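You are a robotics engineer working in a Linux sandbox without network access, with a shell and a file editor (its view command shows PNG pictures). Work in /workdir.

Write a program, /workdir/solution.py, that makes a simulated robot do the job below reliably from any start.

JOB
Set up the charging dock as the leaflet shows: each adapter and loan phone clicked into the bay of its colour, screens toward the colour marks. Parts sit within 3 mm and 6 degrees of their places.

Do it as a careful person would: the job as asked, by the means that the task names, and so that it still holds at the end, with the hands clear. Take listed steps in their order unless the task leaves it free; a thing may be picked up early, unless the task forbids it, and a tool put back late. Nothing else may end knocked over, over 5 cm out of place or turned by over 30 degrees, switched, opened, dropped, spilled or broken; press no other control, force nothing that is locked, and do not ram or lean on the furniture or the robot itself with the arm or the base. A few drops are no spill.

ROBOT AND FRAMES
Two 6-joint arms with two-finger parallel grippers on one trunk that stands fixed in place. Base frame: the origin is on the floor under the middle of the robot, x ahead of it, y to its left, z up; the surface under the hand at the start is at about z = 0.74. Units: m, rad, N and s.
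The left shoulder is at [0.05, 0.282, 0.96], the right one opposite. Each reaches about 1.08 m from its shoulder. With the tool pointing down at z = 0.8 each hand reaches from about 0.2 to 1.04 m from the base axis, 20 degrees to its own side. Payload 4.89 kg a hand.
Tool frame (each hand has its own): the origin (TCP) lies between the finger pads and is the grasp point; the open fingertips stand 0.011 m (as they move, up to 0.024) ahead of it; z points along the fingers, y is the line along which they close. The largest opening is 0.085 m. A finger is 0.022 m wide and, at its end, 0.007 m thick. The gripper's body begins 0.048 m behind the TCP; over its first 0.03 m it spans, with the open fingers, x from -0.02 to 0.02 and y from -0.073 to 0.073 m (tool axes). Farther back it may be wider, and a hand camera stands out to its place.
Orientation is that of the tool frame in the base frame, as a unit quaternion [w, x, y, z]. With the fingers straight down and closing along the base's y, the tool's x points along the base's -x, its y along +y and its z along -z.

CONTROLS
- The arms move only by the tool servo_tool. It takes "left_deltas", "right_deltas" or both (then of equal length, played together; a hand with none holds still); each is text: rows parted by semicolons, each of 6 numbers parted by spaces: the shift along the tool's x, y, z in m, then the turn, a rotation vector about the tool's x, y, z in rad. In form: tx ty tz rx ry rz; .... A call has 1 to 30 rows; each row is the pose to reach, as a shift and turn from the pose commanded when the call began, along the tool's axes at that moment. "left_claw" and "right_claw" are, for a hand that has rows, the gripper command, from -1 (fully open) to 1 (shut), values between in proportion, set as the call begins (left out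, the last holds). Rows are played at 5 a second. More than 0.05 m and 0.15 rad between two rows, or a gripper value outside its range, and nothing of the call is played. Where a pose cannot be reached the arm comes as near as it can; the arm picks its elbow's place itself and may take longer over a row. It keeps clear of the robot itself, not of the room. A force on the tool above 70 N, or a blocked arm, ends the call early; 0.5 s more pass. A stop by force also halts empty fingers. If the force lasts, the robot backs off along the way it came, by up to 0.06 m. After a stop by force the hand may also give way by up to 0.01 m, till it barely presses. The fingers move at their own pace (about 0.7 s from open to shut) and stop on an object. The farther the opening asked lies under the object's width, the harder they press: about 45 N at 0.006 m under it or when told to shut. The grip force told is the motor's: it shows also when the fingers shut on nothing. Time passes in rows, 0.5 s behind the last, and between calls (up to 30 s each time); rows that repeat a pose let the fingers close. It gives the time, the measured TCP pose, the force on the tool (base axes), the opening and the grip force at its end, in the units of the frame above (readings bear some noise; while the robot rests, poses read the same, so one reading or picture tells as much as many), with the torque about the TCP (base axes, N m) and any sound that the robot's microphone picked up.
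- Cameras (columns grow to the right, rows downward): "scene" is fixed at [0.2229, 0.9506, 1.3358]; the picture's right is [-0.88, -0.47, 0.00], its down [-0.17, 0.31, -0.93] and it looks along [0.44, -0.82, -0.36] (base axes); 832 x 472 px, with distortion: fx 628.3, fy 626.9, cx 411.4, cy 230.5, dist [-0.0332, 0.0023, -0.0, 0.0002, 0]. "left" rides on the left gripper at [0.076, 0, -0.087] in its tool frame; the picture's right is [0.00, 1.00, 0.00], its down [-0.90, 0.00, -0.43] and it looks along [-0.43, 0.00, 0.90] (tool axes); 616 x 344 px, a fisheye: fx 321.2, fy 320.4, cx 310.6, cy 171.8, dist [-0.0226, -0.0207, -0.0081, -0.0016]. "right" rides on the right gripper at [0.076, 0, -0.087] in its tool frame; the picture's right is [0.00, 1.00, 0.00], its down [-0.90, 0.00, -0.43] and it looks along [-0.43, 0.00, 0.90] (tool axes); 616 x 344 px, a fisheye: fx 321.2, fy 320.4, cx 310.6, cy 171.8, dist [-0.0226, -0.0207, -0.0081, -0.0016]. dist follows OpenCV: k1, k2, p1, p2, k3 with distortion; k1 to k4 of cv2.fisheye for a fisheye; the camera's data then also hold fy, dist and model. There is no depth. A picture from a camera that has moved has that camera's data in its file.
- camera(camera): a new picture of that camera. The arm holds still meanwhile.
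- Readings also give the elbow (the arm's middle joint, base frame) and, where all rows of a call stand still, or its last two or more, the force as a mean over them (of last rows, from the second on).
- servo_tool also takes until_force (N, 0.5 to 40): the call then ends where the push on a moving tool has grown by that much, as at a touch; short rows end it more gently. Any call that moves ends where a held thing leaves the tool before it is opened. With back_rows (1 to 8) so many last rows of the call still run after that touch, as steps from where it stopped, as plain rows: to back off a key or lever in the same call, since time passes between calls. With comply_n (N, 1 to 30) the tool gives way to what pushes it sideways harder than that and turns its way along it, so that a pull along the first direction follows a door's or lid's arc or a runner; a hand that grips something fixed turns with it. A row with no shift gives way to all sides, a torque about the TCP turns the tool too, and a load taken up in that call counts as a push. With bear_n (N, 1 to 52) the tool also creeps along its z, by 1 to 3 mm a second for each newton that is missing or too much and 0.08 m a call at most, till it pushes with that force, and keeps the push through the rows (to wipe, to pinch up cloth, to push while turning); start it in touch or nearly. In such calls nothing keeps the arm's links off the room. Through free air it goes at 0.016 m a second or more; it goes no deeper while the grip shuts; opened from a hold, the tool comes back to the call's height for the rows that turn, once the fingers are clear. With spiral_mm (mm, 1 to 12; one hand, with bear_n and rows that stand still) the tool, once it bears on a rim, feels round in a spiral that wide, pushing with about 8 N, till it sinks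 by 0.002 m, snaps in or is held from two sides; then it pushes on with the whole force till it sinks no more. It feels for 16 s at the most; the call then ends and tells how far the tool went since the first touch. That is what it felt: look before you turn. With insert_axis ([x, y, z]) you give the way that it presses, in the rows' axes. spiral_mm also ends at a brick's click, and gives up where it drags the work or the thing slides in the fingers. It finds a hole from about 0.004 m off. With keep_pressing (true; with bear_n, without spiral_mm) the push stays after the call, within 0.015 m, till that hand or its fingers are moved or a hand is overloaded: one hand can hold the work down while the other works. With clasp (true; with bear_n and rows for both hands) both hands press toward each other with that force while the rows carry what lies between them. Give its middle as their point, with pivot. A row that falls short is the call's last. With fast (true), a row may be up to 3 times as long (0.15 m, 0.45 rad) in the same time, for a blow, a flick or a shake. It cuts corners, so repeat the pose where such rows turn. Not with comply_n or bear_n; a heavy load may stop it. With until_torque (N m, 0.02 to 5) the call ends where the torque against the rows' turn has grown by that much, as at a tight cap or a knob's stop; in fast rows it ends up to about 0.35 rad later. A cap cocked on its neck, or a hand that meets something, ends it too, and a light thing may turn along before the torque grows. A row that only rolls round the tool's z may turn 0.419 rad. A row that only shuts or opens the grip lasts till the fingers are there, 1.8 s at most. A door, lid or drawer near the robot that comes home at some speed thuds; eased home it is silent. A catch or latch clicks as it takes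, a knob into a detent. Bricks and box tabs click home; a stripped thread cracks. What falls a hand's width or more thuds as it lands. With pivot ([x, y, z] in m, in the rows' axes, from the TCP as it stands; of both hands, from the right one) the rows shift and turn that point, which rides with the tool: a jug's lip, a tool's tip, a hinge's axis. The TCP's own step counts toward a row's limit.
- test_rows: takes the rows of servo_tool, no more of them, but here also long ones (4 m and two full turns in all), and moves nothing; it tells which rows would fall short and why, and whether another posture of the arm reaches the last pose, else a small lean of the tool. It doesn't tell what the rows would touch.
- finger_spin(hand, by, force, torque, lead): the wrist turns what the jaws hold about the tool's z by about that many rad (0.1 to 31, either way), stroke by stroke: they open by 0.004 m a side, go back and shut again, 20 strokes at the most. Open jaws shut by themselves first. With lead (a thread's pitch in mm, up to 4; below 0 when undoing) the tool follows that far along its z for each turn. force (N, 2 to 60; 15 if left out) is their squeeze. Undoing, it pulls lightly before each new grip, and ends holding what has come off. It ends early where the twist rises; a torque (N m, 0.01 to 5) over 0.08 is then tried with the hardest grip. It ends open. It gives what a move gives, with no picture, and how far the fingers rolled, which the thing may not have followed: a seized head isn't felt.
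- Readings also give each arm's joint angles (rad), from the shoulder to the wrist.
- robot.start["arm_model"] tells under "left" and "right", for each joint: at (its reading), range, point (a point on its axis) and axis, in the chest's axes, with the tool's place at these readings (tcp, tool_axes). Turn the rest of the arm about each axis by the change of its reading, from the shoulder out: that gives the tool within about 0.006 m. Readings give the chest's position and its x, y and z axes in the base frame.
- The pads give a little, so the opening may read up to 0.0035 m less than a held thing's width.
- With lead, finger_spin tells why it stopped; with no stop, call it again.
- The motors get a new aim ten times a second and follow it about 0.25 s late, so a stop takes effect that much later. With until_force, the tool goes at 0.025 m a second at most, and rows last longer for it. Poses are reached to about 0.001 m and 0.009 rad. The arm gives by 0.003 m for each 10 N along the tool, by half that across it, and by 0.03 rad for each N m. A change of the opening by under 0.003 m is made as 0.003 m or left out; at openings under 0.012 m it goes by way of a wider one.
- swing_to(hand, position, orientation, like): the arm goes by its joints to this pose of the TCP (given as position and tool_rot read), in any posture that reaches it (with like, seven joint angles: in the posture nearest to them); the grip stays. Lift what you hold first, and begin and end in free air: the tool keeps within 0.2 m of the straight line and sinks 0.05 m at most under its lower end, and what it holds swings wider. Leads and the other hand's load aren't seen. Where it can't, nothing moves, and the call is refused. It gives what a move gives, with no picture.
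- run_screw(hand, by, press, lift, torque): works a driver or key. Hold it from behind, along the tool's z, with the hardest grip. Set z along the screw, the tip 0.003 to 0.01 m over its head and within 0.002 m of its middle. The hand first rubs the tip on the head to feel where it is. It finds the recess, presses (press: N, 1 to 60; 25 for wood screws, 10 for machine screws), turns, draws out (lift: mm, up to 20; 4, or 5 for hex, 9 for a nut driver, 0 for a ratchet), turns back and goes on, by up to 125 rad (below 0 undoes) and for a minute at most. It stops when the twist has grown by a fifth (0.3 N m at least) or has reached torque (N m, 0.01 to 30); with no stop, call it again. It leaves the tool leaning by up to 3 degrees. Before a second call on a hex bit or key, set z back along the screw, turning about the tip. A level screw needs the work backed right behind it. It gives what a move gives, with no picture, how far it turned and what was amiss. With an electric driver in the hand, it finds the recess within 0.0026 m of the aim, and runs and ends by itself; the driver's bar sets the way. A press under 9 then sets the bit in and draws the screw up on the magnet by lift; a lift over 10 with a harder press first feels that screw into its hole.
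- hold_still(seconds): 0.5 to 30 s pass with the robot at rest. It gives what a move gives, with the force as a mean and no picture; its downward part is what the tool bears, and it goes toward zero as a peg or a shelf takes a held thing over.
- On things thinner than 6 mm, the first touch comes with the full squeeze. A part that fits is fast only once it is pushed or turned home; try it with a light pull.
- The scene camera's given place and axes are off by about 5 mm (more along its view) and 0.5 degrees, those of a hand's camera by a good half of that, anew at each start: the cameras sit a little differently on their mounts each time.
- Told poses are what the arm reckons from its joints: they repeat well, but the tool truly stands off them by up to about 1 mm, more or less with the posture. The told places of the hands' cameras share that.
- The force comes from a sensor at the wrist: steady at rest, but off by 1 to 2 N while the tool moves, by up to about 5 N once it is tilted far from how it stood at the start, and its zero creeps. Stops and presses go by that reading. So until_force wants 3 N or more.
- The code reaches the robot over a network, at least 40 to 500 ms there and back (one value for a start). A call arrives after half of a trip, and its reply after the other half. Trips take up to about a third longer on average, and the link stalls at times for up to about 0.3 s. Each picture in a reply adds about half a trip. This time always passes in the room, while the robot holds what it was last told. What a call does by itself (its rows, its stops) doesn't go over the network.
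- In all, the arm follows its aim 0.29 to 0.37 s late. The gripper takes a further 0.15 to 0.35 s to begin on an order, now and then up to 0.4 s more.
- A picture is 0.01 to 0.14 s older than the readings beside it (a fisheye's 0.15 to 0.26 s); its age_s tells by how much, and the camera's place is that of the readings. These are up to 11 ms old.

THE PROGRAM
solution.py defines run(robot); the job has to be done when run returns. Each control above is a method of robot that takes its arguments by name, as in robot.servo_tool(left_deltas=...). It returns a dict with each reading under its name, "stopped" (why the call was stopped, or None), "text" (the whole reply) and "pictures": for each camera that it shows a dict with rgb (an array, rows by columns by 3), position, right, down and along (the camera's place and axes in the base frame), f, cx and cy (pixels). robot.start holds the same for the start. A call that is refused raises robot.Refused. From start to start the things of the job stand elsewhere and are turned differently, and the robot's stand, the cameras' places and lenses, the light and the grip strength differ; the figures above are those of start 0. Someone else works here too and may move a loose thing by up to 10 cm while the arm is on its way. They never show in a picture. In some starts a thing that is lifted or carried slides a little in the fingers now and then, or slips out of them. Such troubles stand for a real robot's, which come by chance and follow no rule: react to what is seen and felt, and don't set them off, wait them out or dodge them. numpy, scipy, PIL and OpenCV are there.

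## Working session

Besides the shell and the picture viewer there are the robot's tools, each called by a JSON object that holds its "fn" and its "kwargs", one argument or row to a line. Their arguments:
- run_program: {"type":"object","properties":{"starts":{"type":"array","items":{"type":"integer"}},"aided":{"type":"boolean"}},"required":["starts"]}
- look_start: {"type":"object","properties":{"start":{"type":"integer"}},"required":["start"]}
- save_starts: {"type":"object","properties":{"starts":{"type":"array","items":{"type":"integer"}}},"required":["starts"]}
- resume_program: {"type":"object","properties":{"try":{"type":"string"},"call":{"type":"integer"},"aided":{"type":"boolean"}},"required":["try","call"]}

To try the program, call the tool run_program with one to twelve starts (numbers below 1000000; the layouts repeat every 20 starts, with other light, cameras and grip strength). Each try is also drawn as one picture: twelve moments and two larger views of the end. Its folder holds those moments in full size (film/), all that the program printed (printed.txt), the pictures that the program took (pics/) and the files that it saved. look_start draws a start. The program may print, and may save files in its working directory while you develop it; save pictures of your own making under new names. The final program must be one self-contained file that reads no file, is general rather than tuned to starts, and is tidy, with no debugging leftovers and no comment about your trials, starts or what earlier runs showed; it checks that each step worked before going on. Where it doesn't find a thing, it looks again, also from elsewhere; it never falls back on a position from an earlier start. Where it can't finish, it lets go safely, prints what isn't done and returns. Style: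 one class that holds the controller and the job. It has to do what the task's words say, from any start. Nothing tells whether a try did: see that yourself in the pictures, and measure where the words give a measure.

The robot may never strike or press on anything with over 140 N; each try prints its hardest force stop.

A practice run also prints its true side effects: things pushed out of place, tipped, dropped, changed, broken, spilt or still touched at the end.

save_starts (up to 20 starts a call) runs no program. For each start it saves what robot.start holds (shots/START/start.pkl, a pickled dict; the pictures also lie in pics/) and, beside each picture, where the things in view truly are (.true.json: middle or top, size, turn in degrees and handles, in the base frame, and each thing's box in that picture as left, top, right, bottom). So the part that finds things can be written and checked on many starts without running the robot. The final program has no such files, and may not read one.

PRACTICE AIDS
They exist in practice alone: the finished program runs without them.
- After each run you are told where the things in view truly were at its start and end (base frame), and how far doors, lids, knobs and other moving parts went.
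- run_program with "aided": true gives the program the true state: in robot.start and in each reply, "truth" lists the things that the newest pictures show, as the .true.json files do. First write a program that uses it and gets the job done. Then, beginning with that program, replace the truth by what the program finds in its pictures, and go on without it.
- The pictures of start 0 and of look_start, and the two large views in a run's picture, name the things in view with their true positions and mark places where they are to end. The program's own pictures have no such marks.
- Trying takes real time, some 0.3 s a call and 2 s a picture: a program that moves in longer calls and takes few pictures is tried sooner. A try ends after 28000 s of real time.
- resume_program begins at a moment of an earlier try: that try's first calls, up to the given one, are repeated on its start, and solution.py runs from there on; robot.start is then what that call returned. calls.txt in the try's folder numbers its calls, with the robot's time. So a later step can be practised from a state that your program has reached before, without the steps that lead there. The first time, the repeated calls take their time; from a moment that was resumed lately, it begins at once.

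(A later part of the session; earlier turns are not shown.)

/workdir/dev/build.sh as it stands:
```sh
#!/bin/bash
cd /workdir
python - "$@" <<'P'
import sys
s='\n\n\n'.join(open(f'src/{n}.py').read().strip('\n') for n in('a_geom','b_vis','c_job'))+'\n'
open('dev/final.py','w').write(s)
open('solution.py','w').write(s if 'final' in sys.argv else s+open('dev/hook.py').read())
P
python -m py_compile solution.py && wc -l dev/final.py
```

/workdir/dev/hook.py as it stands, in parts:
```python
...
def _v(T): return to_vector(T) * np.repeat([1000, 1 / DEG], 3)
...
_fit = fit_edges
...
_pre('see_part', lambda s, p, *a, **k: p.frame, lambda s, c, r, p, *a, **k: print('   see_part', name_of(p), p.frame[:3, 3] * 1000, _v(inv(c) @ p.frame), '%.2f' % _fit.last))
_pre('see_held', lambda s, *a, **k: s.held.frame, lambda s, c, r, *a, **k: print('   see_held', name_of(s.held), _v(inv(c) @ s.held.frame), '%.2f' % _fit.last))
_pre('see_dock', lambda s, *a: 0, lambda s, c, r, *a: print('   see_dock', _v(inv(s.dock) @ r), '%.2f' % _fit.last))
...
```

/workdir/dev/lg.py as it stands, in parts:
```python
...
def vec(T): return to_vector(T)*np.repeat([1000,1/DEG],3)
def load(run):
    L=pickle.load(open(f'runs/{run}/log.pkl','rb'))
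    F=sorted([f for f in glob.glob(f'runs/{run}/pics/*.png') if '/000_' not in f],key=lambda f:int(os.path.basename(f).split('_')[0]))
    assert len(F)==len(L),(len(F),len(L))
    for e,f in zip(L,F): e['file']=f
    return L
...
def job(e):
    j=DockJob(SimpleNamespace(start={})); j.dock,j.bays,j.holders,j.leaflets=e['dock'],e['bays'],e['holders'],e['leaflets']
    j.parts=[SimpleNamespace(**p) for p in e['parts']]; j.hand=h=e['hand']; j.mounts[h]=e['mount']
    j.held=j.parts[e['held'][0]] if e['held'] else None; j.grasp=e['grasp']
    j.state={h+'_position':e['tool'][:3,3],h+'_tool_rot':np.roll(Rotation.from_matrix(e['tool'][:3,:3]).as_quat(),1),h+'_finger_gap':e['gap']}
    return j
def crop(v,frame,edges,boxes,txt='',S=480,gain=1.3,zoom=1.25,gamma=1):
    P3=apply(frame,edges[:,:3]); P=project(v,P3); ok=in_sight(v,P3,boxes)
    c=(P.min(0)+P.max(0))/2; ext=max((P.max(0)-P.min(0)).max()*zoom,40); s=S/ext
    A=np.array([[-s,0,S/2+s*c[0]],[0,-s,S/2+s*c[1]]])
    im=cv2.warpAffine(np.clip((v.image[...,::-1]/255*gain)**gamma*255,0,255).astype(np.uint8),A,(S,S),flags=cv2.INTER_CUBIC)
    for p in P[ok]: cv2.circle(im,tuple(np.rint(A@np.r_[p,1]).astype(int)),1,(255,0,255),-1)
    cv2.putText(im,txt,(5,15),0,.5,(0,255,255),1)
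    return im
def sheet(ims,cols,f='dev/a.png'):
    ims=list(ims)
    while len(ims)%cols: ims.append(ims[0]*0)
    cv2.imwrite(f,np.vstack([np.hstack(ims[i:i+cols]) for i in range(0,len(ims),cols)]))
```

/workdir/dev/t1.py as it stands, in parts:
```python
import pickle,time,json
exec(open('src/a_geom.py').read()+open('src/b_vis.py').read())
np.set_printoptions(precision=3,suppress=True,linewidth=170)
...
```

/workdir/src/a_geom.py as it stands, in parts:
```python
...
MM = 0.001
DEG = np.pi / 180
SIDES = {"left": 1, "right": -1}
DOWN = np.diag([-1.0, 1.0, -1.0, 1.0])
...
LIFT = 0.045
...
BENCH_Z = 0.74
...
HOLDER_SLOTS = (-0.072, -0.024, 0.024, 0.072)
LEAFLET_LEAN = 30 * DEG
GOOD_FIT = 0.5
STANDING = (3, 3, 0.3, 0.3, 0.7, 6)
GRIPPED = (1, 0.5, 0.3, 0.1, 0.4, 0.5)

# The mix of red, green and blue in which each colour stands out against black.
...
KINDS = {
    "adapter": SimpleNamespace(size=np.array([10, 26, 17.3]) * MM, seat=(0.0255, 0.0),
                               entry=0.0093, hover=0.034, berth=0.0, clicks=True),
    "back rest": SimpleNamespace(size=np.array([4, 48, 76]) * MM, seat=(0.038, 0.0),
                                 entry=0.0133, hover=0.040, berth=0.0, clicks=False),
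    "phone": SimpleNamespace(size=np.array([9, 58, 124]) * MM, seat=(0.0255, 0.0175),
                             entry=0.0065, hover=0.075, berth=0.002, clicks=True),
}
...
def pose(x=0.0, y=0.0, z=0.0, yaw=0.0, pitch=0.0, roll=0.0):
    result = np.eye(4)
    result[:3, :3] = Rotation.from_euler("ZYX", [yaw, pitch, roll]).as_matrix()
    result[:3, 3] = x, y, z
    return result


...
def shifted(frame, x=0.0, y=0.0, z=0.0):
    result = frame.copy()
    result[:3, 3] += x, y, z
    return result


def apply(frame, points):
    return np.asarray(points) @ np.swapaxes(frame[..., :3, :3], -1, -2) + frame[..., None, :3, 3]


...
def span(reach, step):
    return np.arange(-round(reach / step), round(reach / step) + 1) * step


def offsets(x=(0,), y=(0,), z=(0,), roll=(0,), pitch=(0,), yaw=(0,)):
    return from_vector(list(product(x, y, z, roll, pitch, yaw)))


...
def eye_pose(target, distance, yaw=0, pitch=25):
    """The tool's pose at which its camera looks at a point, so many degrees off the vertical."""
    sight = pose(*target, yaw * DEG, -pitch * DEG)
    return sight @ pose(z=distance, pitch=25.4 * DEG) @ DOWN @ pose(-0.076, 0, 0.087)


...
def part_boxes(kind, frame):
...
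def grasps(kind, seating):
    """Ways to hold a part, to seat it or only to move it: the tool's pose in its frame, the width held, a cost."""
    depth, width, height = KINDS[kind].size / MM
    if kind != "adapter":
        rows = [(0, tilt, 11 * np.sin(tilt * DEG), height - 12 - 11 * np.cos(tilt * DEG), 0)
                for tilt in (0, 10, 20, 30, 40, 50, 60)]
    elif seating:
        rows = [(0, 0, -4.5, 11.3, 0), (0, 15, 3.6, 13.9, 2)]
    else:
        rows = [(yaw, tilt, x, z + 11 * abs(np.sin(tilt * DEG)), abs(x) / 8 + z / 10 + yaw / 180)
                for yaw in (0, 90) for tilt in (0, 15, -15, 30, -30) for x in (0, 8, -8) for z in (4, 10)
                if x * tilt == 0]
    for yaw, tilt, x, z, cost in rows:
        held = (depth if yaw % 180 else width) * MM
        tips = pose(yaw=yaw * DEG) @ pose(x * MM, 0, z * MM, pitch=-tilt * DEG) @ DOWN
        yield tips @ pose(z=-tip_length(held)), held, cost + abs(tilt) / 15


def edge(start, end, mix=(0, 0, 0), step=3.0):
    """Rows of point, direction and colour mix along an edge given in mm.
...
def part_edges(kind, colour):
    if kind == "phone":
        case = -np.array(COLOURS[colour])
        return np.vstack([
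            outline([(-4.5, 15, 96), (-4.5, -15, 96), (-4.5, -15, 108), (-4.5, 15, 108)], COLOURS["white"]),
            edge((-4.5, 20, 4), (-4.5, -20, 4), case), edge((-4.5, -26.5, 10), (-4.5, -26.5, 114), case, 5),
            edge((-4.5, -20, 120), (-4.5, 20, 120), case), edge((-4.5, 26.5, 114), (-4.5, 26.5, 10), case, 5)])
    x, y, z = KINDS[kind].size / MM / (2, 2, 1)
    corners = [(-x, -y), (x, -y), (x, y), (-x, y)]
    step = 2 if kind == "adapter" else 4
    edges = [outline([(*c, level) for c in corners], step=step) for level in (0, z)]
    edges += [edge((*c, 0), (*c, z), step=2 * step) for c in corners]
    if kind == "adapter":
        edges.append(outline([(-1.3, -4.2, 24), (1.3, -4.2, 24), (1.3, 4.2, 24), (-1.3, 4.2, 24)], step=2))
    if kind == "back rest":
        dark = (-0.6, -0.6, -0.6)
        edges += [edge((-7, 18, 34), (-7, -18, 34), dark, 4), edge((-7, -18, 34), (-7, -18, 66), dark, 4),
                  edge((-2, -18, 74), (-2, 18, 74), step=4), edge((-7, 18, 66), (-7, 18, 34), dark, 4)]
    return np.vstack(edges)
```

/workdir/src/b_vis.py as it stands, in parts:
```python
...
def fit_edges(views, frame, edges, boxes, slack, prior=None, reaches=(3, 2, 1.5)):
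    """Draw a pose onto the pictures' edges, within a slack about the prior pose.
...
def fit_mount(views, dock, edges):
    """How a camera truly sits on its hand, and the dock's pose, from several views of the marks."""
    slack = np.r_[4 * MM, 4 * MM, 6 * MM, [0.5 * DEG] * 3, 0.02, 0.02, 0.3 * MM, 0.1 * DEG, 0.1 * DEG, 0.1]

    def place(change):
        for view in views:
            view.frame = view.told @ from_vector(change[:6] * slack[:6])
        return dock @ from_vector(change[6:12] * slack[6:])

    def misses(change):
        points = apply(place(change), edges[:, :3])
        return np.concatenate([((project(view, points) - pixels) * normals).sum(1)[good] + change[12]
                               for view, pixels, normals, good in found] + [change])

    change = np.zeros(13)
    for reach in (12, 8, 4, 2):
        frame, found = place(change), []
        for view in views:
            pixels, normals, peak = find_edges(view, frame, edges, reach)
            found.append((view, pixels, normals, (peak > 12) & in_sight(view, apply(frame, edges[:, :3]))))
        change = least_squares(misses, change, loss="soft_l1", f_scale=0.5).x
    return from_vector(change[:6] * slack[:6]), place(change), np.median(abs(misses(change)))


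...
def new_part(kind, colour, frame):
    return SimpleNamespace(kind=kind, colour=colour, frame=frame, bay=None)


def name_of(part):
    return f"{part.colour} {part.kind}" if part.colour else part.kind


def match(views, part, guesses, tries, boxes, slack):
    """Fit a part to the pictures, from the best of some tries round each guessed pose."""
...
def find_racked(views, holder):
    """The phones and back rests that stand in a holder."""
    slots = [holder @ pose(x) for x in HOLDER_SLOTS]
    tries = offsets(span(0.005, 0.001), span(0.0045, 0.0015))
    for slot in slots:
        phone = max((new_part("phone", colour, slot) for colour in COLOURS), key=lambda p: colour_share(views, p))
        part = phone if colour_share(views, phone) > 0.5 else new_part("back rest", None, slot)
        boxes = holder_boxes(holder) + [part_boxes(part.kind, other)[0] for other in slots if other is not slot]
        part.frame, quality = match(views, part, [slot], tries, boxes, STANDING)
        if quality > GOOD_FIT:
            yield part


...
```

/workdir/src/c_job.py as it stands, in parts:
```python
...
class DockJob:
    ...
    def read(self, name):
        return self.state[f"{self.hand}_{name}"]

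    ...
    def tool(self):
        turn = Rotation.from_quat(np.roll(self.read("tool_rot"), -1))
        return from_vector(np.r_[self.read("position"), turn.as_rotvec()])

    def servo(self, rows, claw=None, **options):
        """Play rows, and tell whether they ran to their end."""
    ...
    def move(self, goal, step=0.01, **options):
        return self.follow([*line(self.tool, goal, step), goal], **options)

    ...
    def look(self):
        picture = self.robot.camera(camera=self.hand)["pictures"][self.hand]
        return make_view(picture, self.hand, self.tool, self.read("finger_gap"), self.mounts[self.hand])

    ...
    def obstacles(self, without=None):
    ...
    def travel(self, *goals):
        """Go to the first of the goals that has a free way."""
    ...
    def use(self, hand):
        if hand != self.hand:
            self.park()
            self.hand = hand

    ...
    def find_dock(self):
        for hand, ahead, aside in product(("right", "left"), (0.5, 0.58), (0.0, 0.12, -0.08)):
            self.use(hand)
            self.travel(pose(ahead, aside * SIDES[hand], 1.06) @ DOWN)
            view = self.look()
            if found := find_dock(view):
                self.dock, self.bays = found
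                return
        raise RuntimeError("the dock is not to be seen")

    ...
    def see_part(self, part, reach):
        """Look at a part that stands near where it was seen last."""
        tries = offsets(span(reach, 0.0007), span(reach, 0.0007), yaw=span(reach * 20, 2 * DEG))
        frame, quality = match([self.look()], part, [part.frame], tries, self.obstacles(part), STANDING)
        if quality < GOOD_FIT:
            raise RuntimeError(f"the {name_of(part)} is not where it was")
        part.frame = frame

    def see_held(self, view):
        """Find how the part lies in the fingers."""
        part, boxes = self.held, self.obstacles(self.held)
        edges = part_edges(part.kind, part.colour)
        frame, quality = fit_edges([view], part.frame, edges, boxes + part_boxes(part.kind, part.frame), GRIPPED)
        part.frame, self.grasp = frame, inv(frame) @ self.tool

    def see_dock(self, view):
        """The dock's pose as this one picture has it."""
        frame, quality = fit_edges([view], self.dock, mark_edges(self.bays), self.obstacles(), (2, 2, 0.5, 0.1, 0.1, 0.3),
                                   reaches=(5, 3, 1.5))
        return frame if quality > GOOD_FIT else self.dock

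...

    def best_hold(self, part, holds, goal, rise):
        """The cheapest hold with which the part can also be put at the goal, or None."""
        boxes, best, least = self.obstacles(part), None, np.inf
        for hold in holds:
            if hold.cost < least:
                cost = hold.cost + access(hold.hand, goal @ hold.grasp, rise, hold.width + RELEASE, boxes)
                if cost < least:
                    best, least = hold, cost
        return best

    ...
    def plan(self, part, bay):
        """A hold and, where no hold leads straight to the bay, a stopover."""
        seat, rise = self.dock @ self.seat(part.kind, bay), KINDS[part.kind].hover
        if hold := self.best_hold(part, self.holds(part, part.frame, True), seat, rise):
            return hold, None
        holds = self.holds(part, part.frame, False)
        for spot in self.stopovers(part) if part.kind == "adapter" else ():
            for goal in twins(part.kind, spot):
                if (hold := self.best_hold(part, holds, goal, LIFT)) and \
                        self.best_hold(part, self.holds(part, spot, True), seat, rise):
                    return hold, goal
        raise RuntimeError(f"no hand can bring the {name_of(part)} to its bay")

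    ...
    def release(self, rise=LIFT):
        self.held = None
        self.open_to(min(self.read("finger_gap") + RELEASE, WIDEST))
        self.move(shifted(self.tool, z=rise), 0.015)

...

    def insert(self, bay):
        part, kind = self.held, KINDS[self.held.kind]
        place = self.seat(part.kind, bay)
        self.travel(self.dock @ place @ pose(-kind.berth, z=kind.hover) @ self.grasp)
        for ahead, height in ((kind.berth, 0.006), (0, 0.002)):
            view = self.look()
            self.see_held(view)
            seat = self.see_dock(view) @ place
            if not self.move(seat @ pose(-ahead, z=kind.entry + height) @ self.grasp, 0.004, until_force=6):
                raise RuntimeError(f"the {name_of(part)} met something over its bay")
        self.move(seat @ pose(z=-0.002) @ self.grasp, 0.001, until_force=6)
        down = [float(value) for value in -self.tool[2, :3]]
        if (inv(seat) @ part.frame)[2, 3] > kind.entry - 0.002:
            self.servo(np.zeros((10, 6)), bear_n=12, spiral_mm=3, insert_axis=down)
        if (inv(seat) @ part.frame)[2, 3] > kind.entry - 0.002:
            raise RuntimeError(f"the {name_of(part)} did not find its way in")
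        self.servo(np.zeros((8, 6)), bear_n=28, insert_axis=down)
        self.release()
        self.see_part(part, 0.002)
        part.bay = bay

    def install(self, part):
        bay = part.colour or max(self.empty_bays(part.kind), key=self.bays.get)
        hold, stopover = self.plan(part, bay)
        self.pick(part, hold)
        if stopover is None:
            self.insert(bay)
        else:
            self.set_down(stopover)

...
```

View /workdir/dev/a.png

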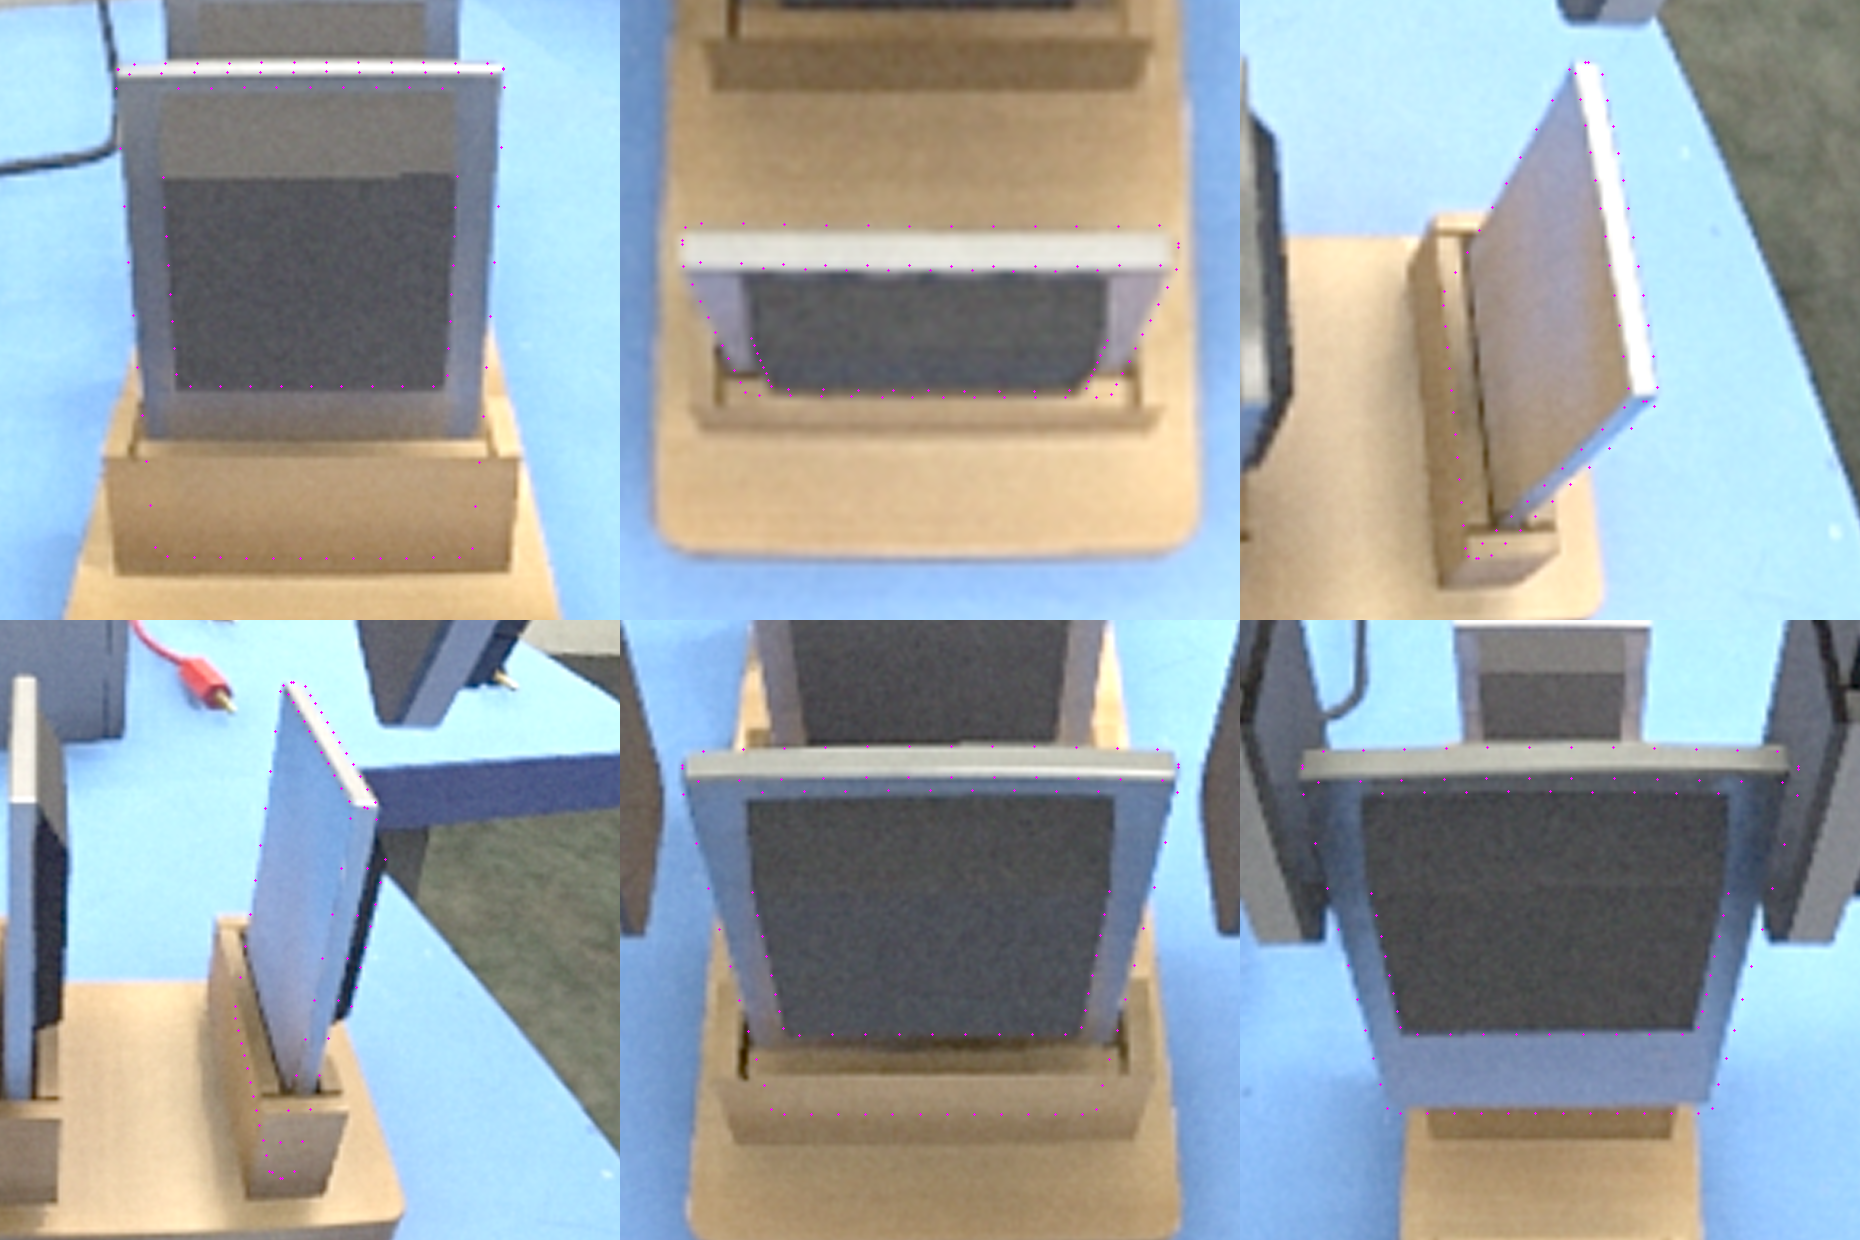

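```bash
cd /workdir && python - <<'E'
s=open('src/a_geom.py').read()
s=s.replace("(0, 0, -4.5, 11.3, 0), (0, 15, 3.6, 13.9, 2)","(0, 0, -7, 11.3, 0), (0, 15, 0, 14, 2)")
s=s.replace("STANDING = (3, 3, 0.3, 0.3, 0.7, 6)","STANDING = (3, 3, 0.4, 0.05, 0.05, 6)")
s=s.replace("edge((-2, -18, 74), (-2, 18, 74), step=4)","edge((-2, -18, 73), (-2, 18, 73), step=4)")
s=s.replace("hover=0.034, berth=0.0,","hover=(0, 0, 0.034),").replace("hover=0.040, berth=0.0,","hover=(0, 0, 0.040),").replace("hover=0.075, berth=0.002,","hover=(-0.02, 0, 0.025),")
s=s.replace("LEAFLET_LEAN = 30 * DEG\n","REST_LEAN = -0.9 * DEG\nLEAFLET_LEAN = 30 * DEG\n")
open('src/a_geom.py','w').write(s)
s=open('src/b_vis.py').read()
s=s.replace("0.02, 0.02, 0.3 * MM, 0.1 * DEG","0.02, 0.02, 0.02 * MM, 0.1 * DEG")
s=s.replace('''else new_part("back rest", None, slot)
''','''else rest
''').replace('''        part = phone if colour''','''        rest = new_part("back rest", None, slot @ pose(pitch=REST_LEAN))
        part = phone if colour''').replace("match(views, part, [slot], tries","match(views, part, [part.frame], tries")
open('src/b_vis.py','w').write(s)
s=open('src/c_job.py').read()
s=s.replace('''        for hand, ahead, aside in product(("right", "left"), (0.5, 0.58), (0.0, 0.12, -0.08)):
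            self.use(hand)
            self.travel(pose(ahead, aside * SIDES[hand], 1.06) @ DOWN)
            view = self.look()
            if found := find_dock(view):''','''        for hand, (ahead, distance), aside in product(("right", "left"), ((0.8, 0.53), (0.76, 0.47)), (0, 0.1, -0.1)):
            self.use(hand)
            self.travel(eye_pose((ahead, aside, BENCH_Z), distance, pitch=40))
            if found := find_dock(self.look()):''')
s=s.replace("def best_hold(self, part, holds, goal, rise)","def best_hold(self, part, holds, goal)").replace("hold.grasp, rise, hold.width","hold.grasp, LIFT, hold.width").replace("seat, rise)","seat)").replace("goal, LIFT))","goal))").replace("seat, rise = self.dock @ self.seat(part.kind, bay), KINDS[part.kind].hover","seat = self.dock @ self.seat(part.kind, bay)")
i=s.index('    def see_held'); j=s.index('    def see_dock')
s=s[:i]+'''    def see_held(self, view, slack=GRIPPED):
        """Find how the part lies in the fingers."""
        part, boxes = self.held, self.obstacles(self.held)
        edges = part_edges(part.kind, part.colour)
        frame, quality = fit_edges([view], part.frame, edges, boxes + part_boxes(part.kind, part.frame), slack)
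        pads = shifted(np.eye(4), *(self.grasp @ pose(z=0.015))[:3, 3])
        tries = pads @ offsets(span(0.005, 0.001), z=np.arange(-12, 3) * MM, pitch=span(8, 1) * DEG) @ inv(pads)
        slid, better = match([view], part, [part.frame], tries, boxes, SLID)
        if better > quality + 0.15:
            frame = slid
        part.frame, self.grasp = frame, inv(frame) @ self.tool
        return quality, better

'''+s[j:]
i=s.index('    def insert'); j=s.index('    def install')
s=s[:i]+'''    def insert(self, bay):
        part, kind = self.held, KINDS[self.held.kind]
        place = self.seat(part.kind, bay)
        if part.kind == "back rest":
            self.travel(*[self.dock @ pose(-0.07, place[1, 3] * k, 0.02) @ self.grasp for k in (0.8, 0.4, 0)])
            self.see_held(self.look(), SLID)
        self.travel(self.dock @ place @ pose(*kind.hover) @ self.grasp)
        for nudge in (0, -0.0012, 0.0012):
            for height in (0.006, 0.002):
                view = self.look()
                self.see_held(view)
                seat = self.see_dock(view) @ place
                if not self.move(seat @ pose(nudge, z=kind.entry + height) @ self.grasp, 0.004, until_force=6):
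                    raise RuntimeError(f"the {name_of(part)} met something over its bay")
            self.move(seat @ pose(nudge, z=-0.008) @ self.grasp, 0.0015, until_force=12)
            print("   depth", (inv(seat) @ part.frame)[:3, 3] * 1000)
            if (inv(seat) @ part.frame)[2, 3] < kind.entry - 0.0025:
                break
            self.move(shifted(self.tool, z=0.012), 0.004)
        else:
            raise RuntimeError(f"the {name_of(part)} did not find its way in")
        self.servo(np.zeros((10, 6)), bear_n=28, insert_axis=[float(value) for value in -self.tool[2, :3]])
        print("   depth", (inv(seat) @ part.frame)[:3, 3] * 1000)
        self.release()
        self.see_part(part, 0.002)
        part.bay = bay

'''+s[j:]
open('src/c_job.py','w').write(s)
s=open('src/a_geom.py').read()
s=s.replace("GRIPPED = (1, 0.5, 0.3, 0.1, 0.4, 0.5)\n","GRIPPED = (1, 0.5, 0.3, 0.1, 0.1, 0.5)\nSLID = (3, 0.5, 2, 0.1, 3, 0.5)\n")
open('src/a_geom.py','w').write(s)
s=open('dev/hook.py').read()
s=s.replace("_v(inv(c) @ s.held.frame), '%.2f' % _fit.last)","_v(inv(c) @ s.held.frame), np.array(r))").replace("'\\n' * 40","(' ' * 99 + '\\n') * 25")
open('dev/hook.py','w').write(s)
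E
dev/build.sh
```

```text
971 dev/final.py
```

{"fn": "run_program", "kwargs": {
  "starts": [2,0],
  "aided": true
}}

```text
start 2: the program ran to its end; ended at 76 s after 52 calls; force stops 0; side effects: none; picture: runs/011_start2/film.png
truly, at the start (base frame, m): back rest middle [0.609, -0.264, 0.79], turned -83.0 degrees; back rest middle [0.657, -0.258, 0.79], turned -83.0 degrees; back rest middle [0.705, -0.252, 0.79], turned -83.0 degrees; back rest middle [0.752, -0.246, 0.79], turned -83.0 degrees; charging adapter middle [0.597, -0.014, 0.752], turned -152.0 degrees; loan phone middle [0.648, 0.322, 0.814], turned -102.0 degrees; charging adapter middle [0.892, 0.337, 0.752], turned 68.0 degrees; loan phone middle [0.742, 0.302, 0.814], turned -102.0 degrees; charging adapter middle [0.672, 0.026, 0.752], turned 132.0 degrees; loan phone middle [0.601, 0.331, 0.814], turned -102.0 degrees; charging adapter middle [0.647, 0.068, 0.752], turned 152.0 degrees; loan phone middle [0.695, 0.312, 0.814], turned -102.0 degrees; phone holder middle [0.671, 0.317, 0.757], turned -102.0 degrees; back rest holder middle [0.684, -0.254, 0.757], turned -83.0 degrees; red plug middle [0.556, -0.424, 0.746], turned 0.0 degrees; power supply middle [0.665, -0.455, 0.795], turned -90.0 degrees
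truly, at the end (base frame, m): back rest middle [0.609, -0.264, 0.79], turned -83.0 degrees; back rest middle [0.657, -0.258, 0.79], turned -83.0 degrees; back rest middle [0.705, -0.252, 0.79], turned -83.0 degrees; back rest middle [0.752, -0.246, 0.79], turned -83.0 degrees; charging adapter middle [0.702, 0.223, 0.748], turned 140.0 degrees; loan phone middle [0.648, 0.322, 0.814], turned -102.0 degrees; charging adapter middle [0.892, 0.337, 0.752], turned 68.0 degrees; loan phone middle [0.742, 0.302, 0.814], turned -102.0 degrees; charging adapter middle [0.672, 0.026, 0.752], turned 132.0 degrees; loan phone middle [0.601, 0.331, 0.814], turned -102.0 degrees; charging adapter middle [0.647, 0.068, 0.752], turned 152.0 degrees; loan phone middle [0.695, 0.312, 0.814], turned -102.0 degrees; phone holder middle [0.671, 0.317, 0.757], turned -102.0 degrees; leaflet middle [0.938, 0.05, 0.873], turned -86.0 degrees; black plug middle [0.411, -0.436, 0.746], turned 0.0 degrees; red plug middle [0.556, -0.424, 0.746], turned 0.0 degrees
                                             
                                                                                                   
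                                                                                                   
                                                                                                   
                                                                                                   
                                                                                                   
                                                                                                   
                                                                                                   
                                                                                                   
                                                                                                   
                                                                                                   
                                                                                                   
                                                                                                   
                                                                                                   
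                                                                                                   
                                                                                                   
                                                                                                   
                                                                                                   
                                                                                                   
                                                                                                   
                                                                                                   
                                                                                                   
                                                                                                   
                                                                                                   
END 75.9 {'adapter': ['red', 'yellow', 'green', 'white'], 'back rest': ['red', 'yellow', 'green', 'white'], 'phone': ['red', 'yellow', 'green', 'white']}

start 0: the program ran to its end; ended at 180 s after 114 calls; force stops 0; side effects: none; picture: runs/011_start0/film.png
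truly, at the start (base frame, m): back rest middle [0.724, -0.241, 0.79], turned -117.0 degrees; back rest middle [0.767, -0.263, 0.79], turned -117.0 degrees; back rest middle [0.81, -0.285, 0.79], turned -117.0 degrees; back rest middle [0.853, -0.307, 0.79], turned -117.0 degrees; charging adapter middle [0.747, -0.007, 0.752], turned 159.0 degrees; loan phone middle [0.815, 0.24, 0.814], turned -82.0 degrees; charging adapter middle [0.776, 0.143, 0.752], turned -119.0 degrees; loan phone middle [0.91, 0.254, 0.814], turned -82.0 degrees; charging adapter middle [0.744, -0.109, 0.752], turned -102.0 degrees; loan phone middle [0.767, 0.233, 0.814], turned -82.0 degrees; charging adapter middle [0.811, -0.072, 0.752], turned 57.0 degrees; loan phone middle [0.862, 0.247, 0.814], turned -82.0 degrees; back rest holder middle [0.791, -0.276, 0.757], turned -117.0 degrees; phone holder middle [0.838, 0.244, 0.757], turned -82.0 degrees; rubber buffer middle [0.61, 0.446, 0.745], turned -90.0 degrees; red plug middle [0.656, -0.524, 0.746], turned 0.0 degrees
truly, at the end (base frame, m): back rest middle [0.724, -0.241, 0.79], turned -117.0 degrees; back rest middle [0.767, -0.263, 0.79], turned -117.0 degrees; back rest middle [0.81, -0.285, 0.79], turned -117.0 degrees; back rest middle [0.853, -0.307, 0.79], turned -117.0 degrees; charging adapter middle [0.868, 0.082, 0.771], turned -90.0 degrees; loan phone middle [0.815, 0.24, 0.814], turned -82.0 degrees; charging adapter middle [0.868, -0.006, 0.772], turned -90.0 degrees; loan phone middle [0.91, 0.254, 0.814], turned -82.0 degrees; charging adapter middle [0.865, -0.094, 0.766], turned -90.0 degrees; loan phone middle [0.767, 0.233, 0.814], turned -82.0 degrees; charging adapter middle [0.811, -0.072, 0.752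], turned 57.0 degrees; loan phone middle [0.862, 0.247, 0.814], turned -82.0 degrees; leaflet middle [1.043, -0.04, 0.873], turned -90.0 degrees; phone holder middle [0.838, 0.244, 0.757], turned -82.0 degrees; back rest holder middle [0.791, -0.276, 0.757], turned -117.0 degrees; black plug middle [0.511, -0.536, 0.746], turned 0.0 degrees
                                                            
                                                                                                   
                                                                                                   
                                                                                                   
                                                                                                   
                                                                                                   
                                                                                                   
                                                                                                   
                                                                                                   
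                                                                                                   
                                                                                                   
                                                                                                   
                                                                                                   
                                                                                                   
                                                                                                   
                                                                                                   
                                                                                                   
                                                                                                   
                                                                                                   
                                                                                                   
                                                                                                   
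                                                                                                   
                                                                                                   
                                                                                                   
END 180.0 {'adapter': ['yellow', 'white'], 'back rest': ['red', 'yellow', 'green', 'white'], 'phone': ['red', 'yellow', 'green', 'white']}
```

```bash
cd /workdir; grep -v "^ *$" runs/011_start2/printed.txt | tail -22 | cut -c1-190; echo; grep -v "^ *$" runs/011_start0/printed.txt | sed -n '/stock/,$p' | grep -v " pic " | cut -c1-160; grep mount runs/011_start*/printed.txt
```

```text
#38 pic left ['survey', 'scan']
#39 54.1 travel l  [0.7714, 0.3592, 1.0389] [0.2, -0.9, 0.3] 0.0851  
#40 pic left ['survey', 'scan']
#41 55.9 travel l  [0.638, 0.36, 1.0501] [-0.6, -2.5, -0.7] 0.0851  
#42 pic left ['survey', 'scan']
   stock 2 1 [('back rest', [612.0, -263.0, 752.0, 0.0, -1.0, 7.0]), ('back rest', [660.0, -257.0, 751.0, 0.0, -1.0, 7.0]), ('back rest', [708.0, -251.0, 751.0, 0.0, -1.0, 7.0]), ('back rest
== PLAN red adapter red left w 0.026000000000000002 0.038000000000000006 cost 0.07 [-7.    0.   35.06  0.    0.    0.  ]  0.0s
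#43 61.5 open_to l {'left_claw': 0.10588235294117643} [0.6379, 0.3598, 1.0503] [-0.9, -2.2, -0.9] 0.038  
#44 65.1 travel l  [0.595, -0.0083, 0.8198] [0.0, -0.6, 0.1] 0.038  
#45 pic left ['pick', 'see_part']
   see_part red adapter [596.79 -15.56 739.8 ] [ 0.81 -1.62 -0.17 -0.   -0.   -0.08] 0.99
#46 66.6 pick l  [0.5933, -0.0092, 0.8051] [-0.2, -0.6, 0.7] 0.038  
#47 69.1 pick l {'until_force': 5} [0.5934, -0.0093, 0.7748] [-0.9, -0.6, 1.0] 0.038  
#48 pic left ['pick', 'see_part']
   see_part red adapter [596.65 -15.53 739.5 ] [-0.08 -0.11 -0.3  -0.   -0.    0.17] 0.78
#49 70.5 pick l {'left_claw': 1.0} [0.5935, -0.0093, 0.775] [-0.8, -0.9, 1.3] 0.0258  
#50 72.5 pick l  [0.5931, -0.0092, 0.8197] [-0.6, 0.1, -0.2] 0.0258  
#51 pic left ['install', 'pick']
   see_held red adapter [ 0.86 -0.43 -0.64  0.   -1.86  0.03] [0.62 0.8 ]
#52 75.9 travel l  [0.7579, 0.1816, 0.8257] [-1.0, -0.8, 0.7] 0.0 stopped in row 14 (left hand): the held thing left the tool; the commanded  
Stopped: the red adapter slipped out.
END 75.9 {'adapter': ['red', 'yellow', 'green', 'white'], 'back rest': ['red', 'yellow', 'green', 'white'], 'phone': ['red', 'yellow', 'green', 'white']}

   stock 2 1 [('back rest', [728.0, -242.0, 752.0, -0.0, -1.0, -27.0]), ('back rest', [770.0, -265.0, 752.0, -0.0, -1.0, -27.0]), ('back rest', [813.0, -286.0, 
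== PLAN green adapter green right w 0.026000000000000002 0.038000000000000006 cost -0.06 [-7.    0.   35.06  0.    0.    0.  ]  0.0s
#54 81.0 open_to r {'right_claw': 0.10588235294117643} [0.7371, -0.3597, 1.0501] [0.2, -0.5, 0.0] 0.0385  
#55 84.0 travel r  [0.7391, -0.1077, 0.8205] [0.0, 0.1, 0.1] 0.0385  
   see_part green adapter [ 744.58 -108.87  739.81] [-1.62  0.66 -0.17 -0.   -0.    0.88] 0.90
#57 85.6 pick r  [0.7379, -0.1077, 0.8053] [0.2, -0.4, 0.1] 0.0385  
#58 88.1 pick r {'until_force': 5} [0.7383, -0.1072, 0.7745] [0.2, -0.2, 0.0] 0.0385  
   see_part green adapter [ 744.52 -108.86  739.64] [-0.06 -0.   -0.18  0.   -0.   -1.24] 0.82
#60 89.5 pick r  [0.7369, -0.1071, 0.7748] [0.1, 0.0, 0.0] 0.0385  
#61 90.8 pick r {'right_claw': 1.0} [0.7368, -0.1071, 0.7748] [0.0, 0.0, 0.2] 0.0259  
#62 92.8 pick r  [0.7366, -0.1073, 0.8201] [0.2, -0.1, -0.5] 0.0259  
   see_held green adapter [ 0.27  0.7  -0.11 -0.01 -0.02  0.05] [0.83 0.69]
#64 95.2 travel r  [0.8568, -0.0951, 0.8227] [-0.4, 0.0, -0.1] 0.0259  
   see_held green adapter [-0.2  -0.1  -0.11  0.   -0.01  0.09] [0.86 0.83]
   see_dock [-0.16  0.06  0.32 -0.01 -0.02  0.05] 1.00
#66 97.4 insert r {'until_force': 6} [0.8577, -0.0945, 0.8058] [0.4, -0.1, -0.1] 0.0259  
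   see_held green adapter [ 0.32 -0.37 -0.06  0.   -0.01  0.08] [0.86 0.91]
   see_dock [ 0.1   0.12  0.44 -0.   -0.02  0.02] 1.00
#68 98.9 insert r {'until_force': 6} [0.8562, -0.0942, 0.8016] [0.1, 0.0, 0.2] 0.0259  
#69 102.0 insert r {'until_force': 12} [0.8578, -0.0939, 0.7925] [0.8, 0.5, 1.6] 0.0259 stopped in row 13 (right hand): the force on the tool changed by as much
   depth [1.14 0.39 2.62]
#70 104.8 insert r {'bear_n': 28} [0.8577, -0.0939, 0.7872] [-5.9, -1.7, 27.4] 0.0259  ['heard: snap']
   depth [ 1.39  0.4  -2.6 ]
#71 107.0 open_to r {'right_claw': 0.20235294117647062} [0.8576, -0.0939, 0.7874] [-0.1, -0.3, 0.0] 0.0335  
#72 108.8 release r  [0.8567, -0.0944, 0.8172] [0.0, -0.1, -0.2] 0.0335  
   see_part green adapter [866.49 -93.64 751.93] [ 0.12  0.11  0.09  0.   -0.    0.17] 0.81
== PLAN red adapter red left w 0.026000000000000002 0.038000000000000006 cost 0.15 [-7.    0.   35.06  0.    0.    0.  ]  0.0s
#74 114.0 travel r  [0.4202, -0.3802, 1.0597] [0.0, -0.2, 0.0] 0.0335  
#75 115.6 open_to l {'left_claw': 0.10588235294117643} [0.4203, 0.3806, 1.0609] [0.0, 0.0, 0.0] 0.0385  
#76 120.6 travel l  [0.751, -0.0, 0.82] [0.0, 0.4, 0.0] 0.0385  
   see_part red adapter [748.01  -6.43 739.83] [ 0.15 -0.35 -0.15 -0.    0.   -0.85] 0.85
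#78 122.1 pick l  [0.7504, 0.001, 0.8047] [0.2, 0.0, 0.3] 0.0385  
#79 124.7 pick l {'until_force': 5} [0.7504, -0.0004, 0.7744] [0.2, 0.0, 0.4] 0.0385  
   see_part red adapter [748.25  -6.43 739.7 ] [-0.08  0.22 -0.13 -0.    0.    0.09] 0.77
#81 126.4 pick l {'left_claw': 1.0} [0.7504, -0.0003, 0.7746] [0.1, 0.2, 0.8] 0.0259  
#82 128.4 pick l  [0.7504, -0.0002, 0.8198] [0.0, 0.4, -0.3] 0.0259  
   see_held red adapter [ 3.32  0.59 -4.61 -0.01  1.4   0.08] [0.55 0.89]
#84 134.4 travel l  [0.8547, 0.0811, 0.8276] [0.1, 0.0, 0.2] 0.0259  
   see_held red adapter [-0.83 -0.52 -1.3   0.    5.9  -0.11] [0.65 0.85]
   see_dock [ 0.06 -0.01 -0.3   0.01 -0.02  0.41] 1.00
#86 137.2 insert l {'until_force': 6} [0.8503, 0.0813, 0.8086] [0.4, 0.3, 0.6] 0.0259  
   see_held red adapter [ 0.66  0.19  0.88 -0.01 -3.75  0.07] [0.67 0.88]
   see_dock [ 0.11  0.04 -0.26 -0.01 -0.02  0.45] 1.00
#88 139.5 insert l {'until_force': 6} [0.8513, 0.0818, 0.804] [0.3, 0.3, 0.2] 0.0259  
#89 142.4 insert l {'until_force': 12} [0.8524, 0.0823, 0.7974] [0.5, 0.0, 1.6] 0.0259 stopped in row 11 (left hand): the force on the tool changed by as much a
   depth [0.16 0.51 4.34]
#90 145.2 insert l {'bear_n': 28} [0.8549, 0.082, 0.7949] [0.7, 3.3, 26.7] 0.0259  
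   depth [3.52 0.27 2.12]
#91 147.9 open_to l {'left_claw': 0.20235294117647062} [0.8554, 0.0819, 0.7944] [0.1, 0.2, 0.7] 0.0335  
#92 149.7 release l  [0.8531, 0.0821, 0.824] [0.6, -0.1, 0.2] 0.0335  
   see_part red adapter [869.7   81.62 756.01] [ 1.78 -0.65  0.12  0.   -0.   -0.71] 0.53
== PLAN yellow adapter yellow left w 0.026000000000000002 0.038000000000000006 cost -0.12 [-7.    0.   35.06  0.    0.    0.  ]  0.0s
#94 151.2 open_to l {'left_claw': 0.10588235294117643} [0.853, 0.082, 0.824] [0.7, 0.0, 0.2] 0.0374  
#95 153.0 travel l  [0.77, 0.1443, 0.8204] [0.5, -0.2, 0.0] 0.0374  
   see_part yellow adapter [775.51 142.85 739.86] [-1.18  1.1  -0.14  0.   -0.   -0.97] 0.89
#97 154.6 pick l  [0.7693, 0.1462, 0.8048] [0.4, 0.0, 0.7] 0.0374  
#98 157.2 pick l {'until_force': 5} [0.7696, 0.1463, 0.7744] [0.0, 0.3, 0.1] 0.0374  
   see_part yellow adapter [775.72 143.07 739.53] [ 0.09  0.29 -0.33 -0.   -0.   -2.06] 0.64
#100 158.6 pick l  [0.7698, 0.1462, 0.7746] [0.1, 0.2, 0.4] 0.0374  
#101 160.1 pick l {'left_claw': 1.0} [0.7698, 0.1462, 0.7747] [0.2, 0.2, 0.6] 0.0259  
#102 162.1 pick l  [0.7695, 0.146, 0.8197] [0.3, -0.3, -0.4] 0.0259  
   see_held yellow adapter [ 2.37  0.39 -3.37 -0.02  1.13  0.26] [0.65 0.94]
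#104 165.1 travel l  [0.8474, -0.0033, 0.8747] [0.5, 0.6, 0.0] 0.0259  
#105 166.5 travel l  [0.8556, -0.0063, 0.8256] [0.3, -0.1, 0.2] 0.0259  
   see_held yellow adapter [-0.21 -0.35 -0.07 -0.    0.    0.18] [0.8  0.89]
   see_dock [-0.31 -0.16 -0.19 -0.01 -0.02  0.45] 1.00
#107 168.6 insert l {'until_force': 6} [0.8546, -0.0066, 0.8084] [0.1, -0.2, 0.5] 0.0259  
   see_held yellow adapter [ 0.07 -0.18 -0.03 -0.01  0.01  0.14] [0.8  0.88]
   see_dock [-0.25 -0.23 -0.22 -0.01 -0.02  0.45] 0.98
#109 170.2 insert l {'until_force': 6} [0.8551, -0.0062, 0.8029] [0.0, 0.4, 0.4] 0.0259  
#110 172.9 insert l {'until_force': 12} [0.8552, -0.0058, 0.7978] [0.0, 0.4, 1.3] 0.0259 stopped in row 11 (left hand): the force on the tool changed by as much
   depth [0.25 0.37 5.53]
#111 175.7 insert l {'bear_n': 28} [0.8602, -0.006, 0.7907] [9.2, 1.8, 24.2] 0.0259  
   depth [ 6.17  0.   -1.33]
#112 178.4 open_to l {'left_claw': 0.20235294117647062} [0.8602, -0.006, 0.7906] [0.0, 0.3, 0.6] 0.0335  
#113 180.0 release l  [0.8554, -0.0066, 0.8202] [0.2, 0.1, -0.2] 0.0335  
Stopped: the yellow adapter is not where it was.
END 180.0 {'adapter': ['yellow', 'white'], 'back rest': ['red', 'yellow', 'green', 'white'], 'phone': ['red', 'yellow', 'green', 'white']}
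runs/011_start0/printed.txt:   mount [-2.81  0.04 -3.87 -0.19  0.04 -0.3 ] [839.43 -50.32 754.    -0.04  -0.     0.26]
runs/011_start0/printed.txt:   mount [-1.92  3.65 -2.38 -0.04 -0.1  -0.17] [839.48 -50.21 753.99   0.01  -0.    -0.15]
runs/011_start2/printed.txt:   mount [ 2.28  1.04  1.13 -0.16  0.09 -0.09] [739.09  49.69 754.     0.    -0.01   0.07]
runs/011_start2/printed.txt:   mount [-1.54  1.65  0.64  0.27  0.36 -0.45] [739.23  49.36 754.    -0.    -0.01   0.47]
```

```bash
cd /workdir && cat > dev/held.py <<'E'
from lg import *
ims=[]
for run in sys.argv[2:]:
    for e in load(run):
        if e['held'] and e['parts'][e['held'][0]]['kind'].startswith(sys.argv[1]):
            j=job(e); v=view(e); p=j.held; r=j.see_held(v)
            t=min([x for x in e['truth'] if x['name'].endswith(p.kind)],key=lambda x:norm(x['centre']-e['tool'][:3,3])) if e['truth'] else None
            c=apply(p.frame,[[-.0025*(p.kind=='back rest'),0,{'a':.012,'b':.038,'p':.062}[p.kind[0]]]])[0]
            if t: print(run,e['n'],name_of(p),'true in tool',apply(inv(e['tool']),[t['centre']])[0]*1000,'tilt',t['tilt'],'est',apply(inv(e['tool']),[c])[0]*1000,vec(e['tool']@DOWN@inv(p.frame))[3:],np.array(r))
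            ims.append(crop(v,p.frame,part_edges(p.kind,p.colour),part_boxes(p.kind,p.frame),f"{run} {e['n']}",S=380,zoom=1.8 if p.kind=='adapter' else 1.2,gamma=.7))
sheet(ims[:25],5)
E
python dev/held.py a 011_start2 011_start0
```

```text
011_start2 51 red adapter true in tool [-6.46 -0.22 22.71] tilt 0 est [-7.43 -0.43 24.15] [ 1.58  0.87 -0.03] [0.62 0.8 ]
011_start0 63 green adapter true in tool [-7.65 -0.03 22.08] tilt 0 est [-8.24  0.7  23.26] [ 0.05  0.15 -0.05] [0.83 0.69]
011_start0 65 green adapter true in tool [-7.2   0.16 22.7 ] tilt 0 est [-8.03  0.6  23.37] [ 0.01  0.17 -0.14] [0.86 0.83]
011_start0 67 green adapter true in tool [-7.3  -0.44 22.8 ] tilt 0 est [-8.35  0.23 23.43] [ 0.01  0.18 -0.22] [0.86 0.91]
011_start0 83 red adapter true in tool [-7.2   0.18 22.8 ] tilt 0 est [-10.09   0.6   27.52] [-1.35  0.49 -0.08] [0.55 0.89]
011_start0 85 red adapter true in tool [-6.71 -0.07 22.78] tilt 2 est [-10.46   0.07  28.9 ] [-0.02 -7.34  0.03] [0.65 0.85]
011_start0 87 red adapter true in tool [-6.82  0.64 22.68] tilt 8 est [-10.45   0.27  28.03] [ 0.03 -3.59 -0.04] [0.67 0.88]
011_start0 103 yellow adapter true in tool [-6.41  0.09 22.66] tilt 0 est [-9.46  0.39 26.48] [-0.36 -0.67 -0.26] [0.65 0.94]
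011_start0 106 yellow adapter true in tool [-7.17  0.25 22.67] tilt 1 est [-9.26  0.04 26.55] [ 0.02 -0.77 -0.44] [0.8  0.89]
011_start0 108 yellow adapter true in tool [-6.91 -0.31 22.56] tilt 2 est [-9.33 -0.13 26.59] [ 0.03 -0.78 -0.57] [0.8  0.88]
```

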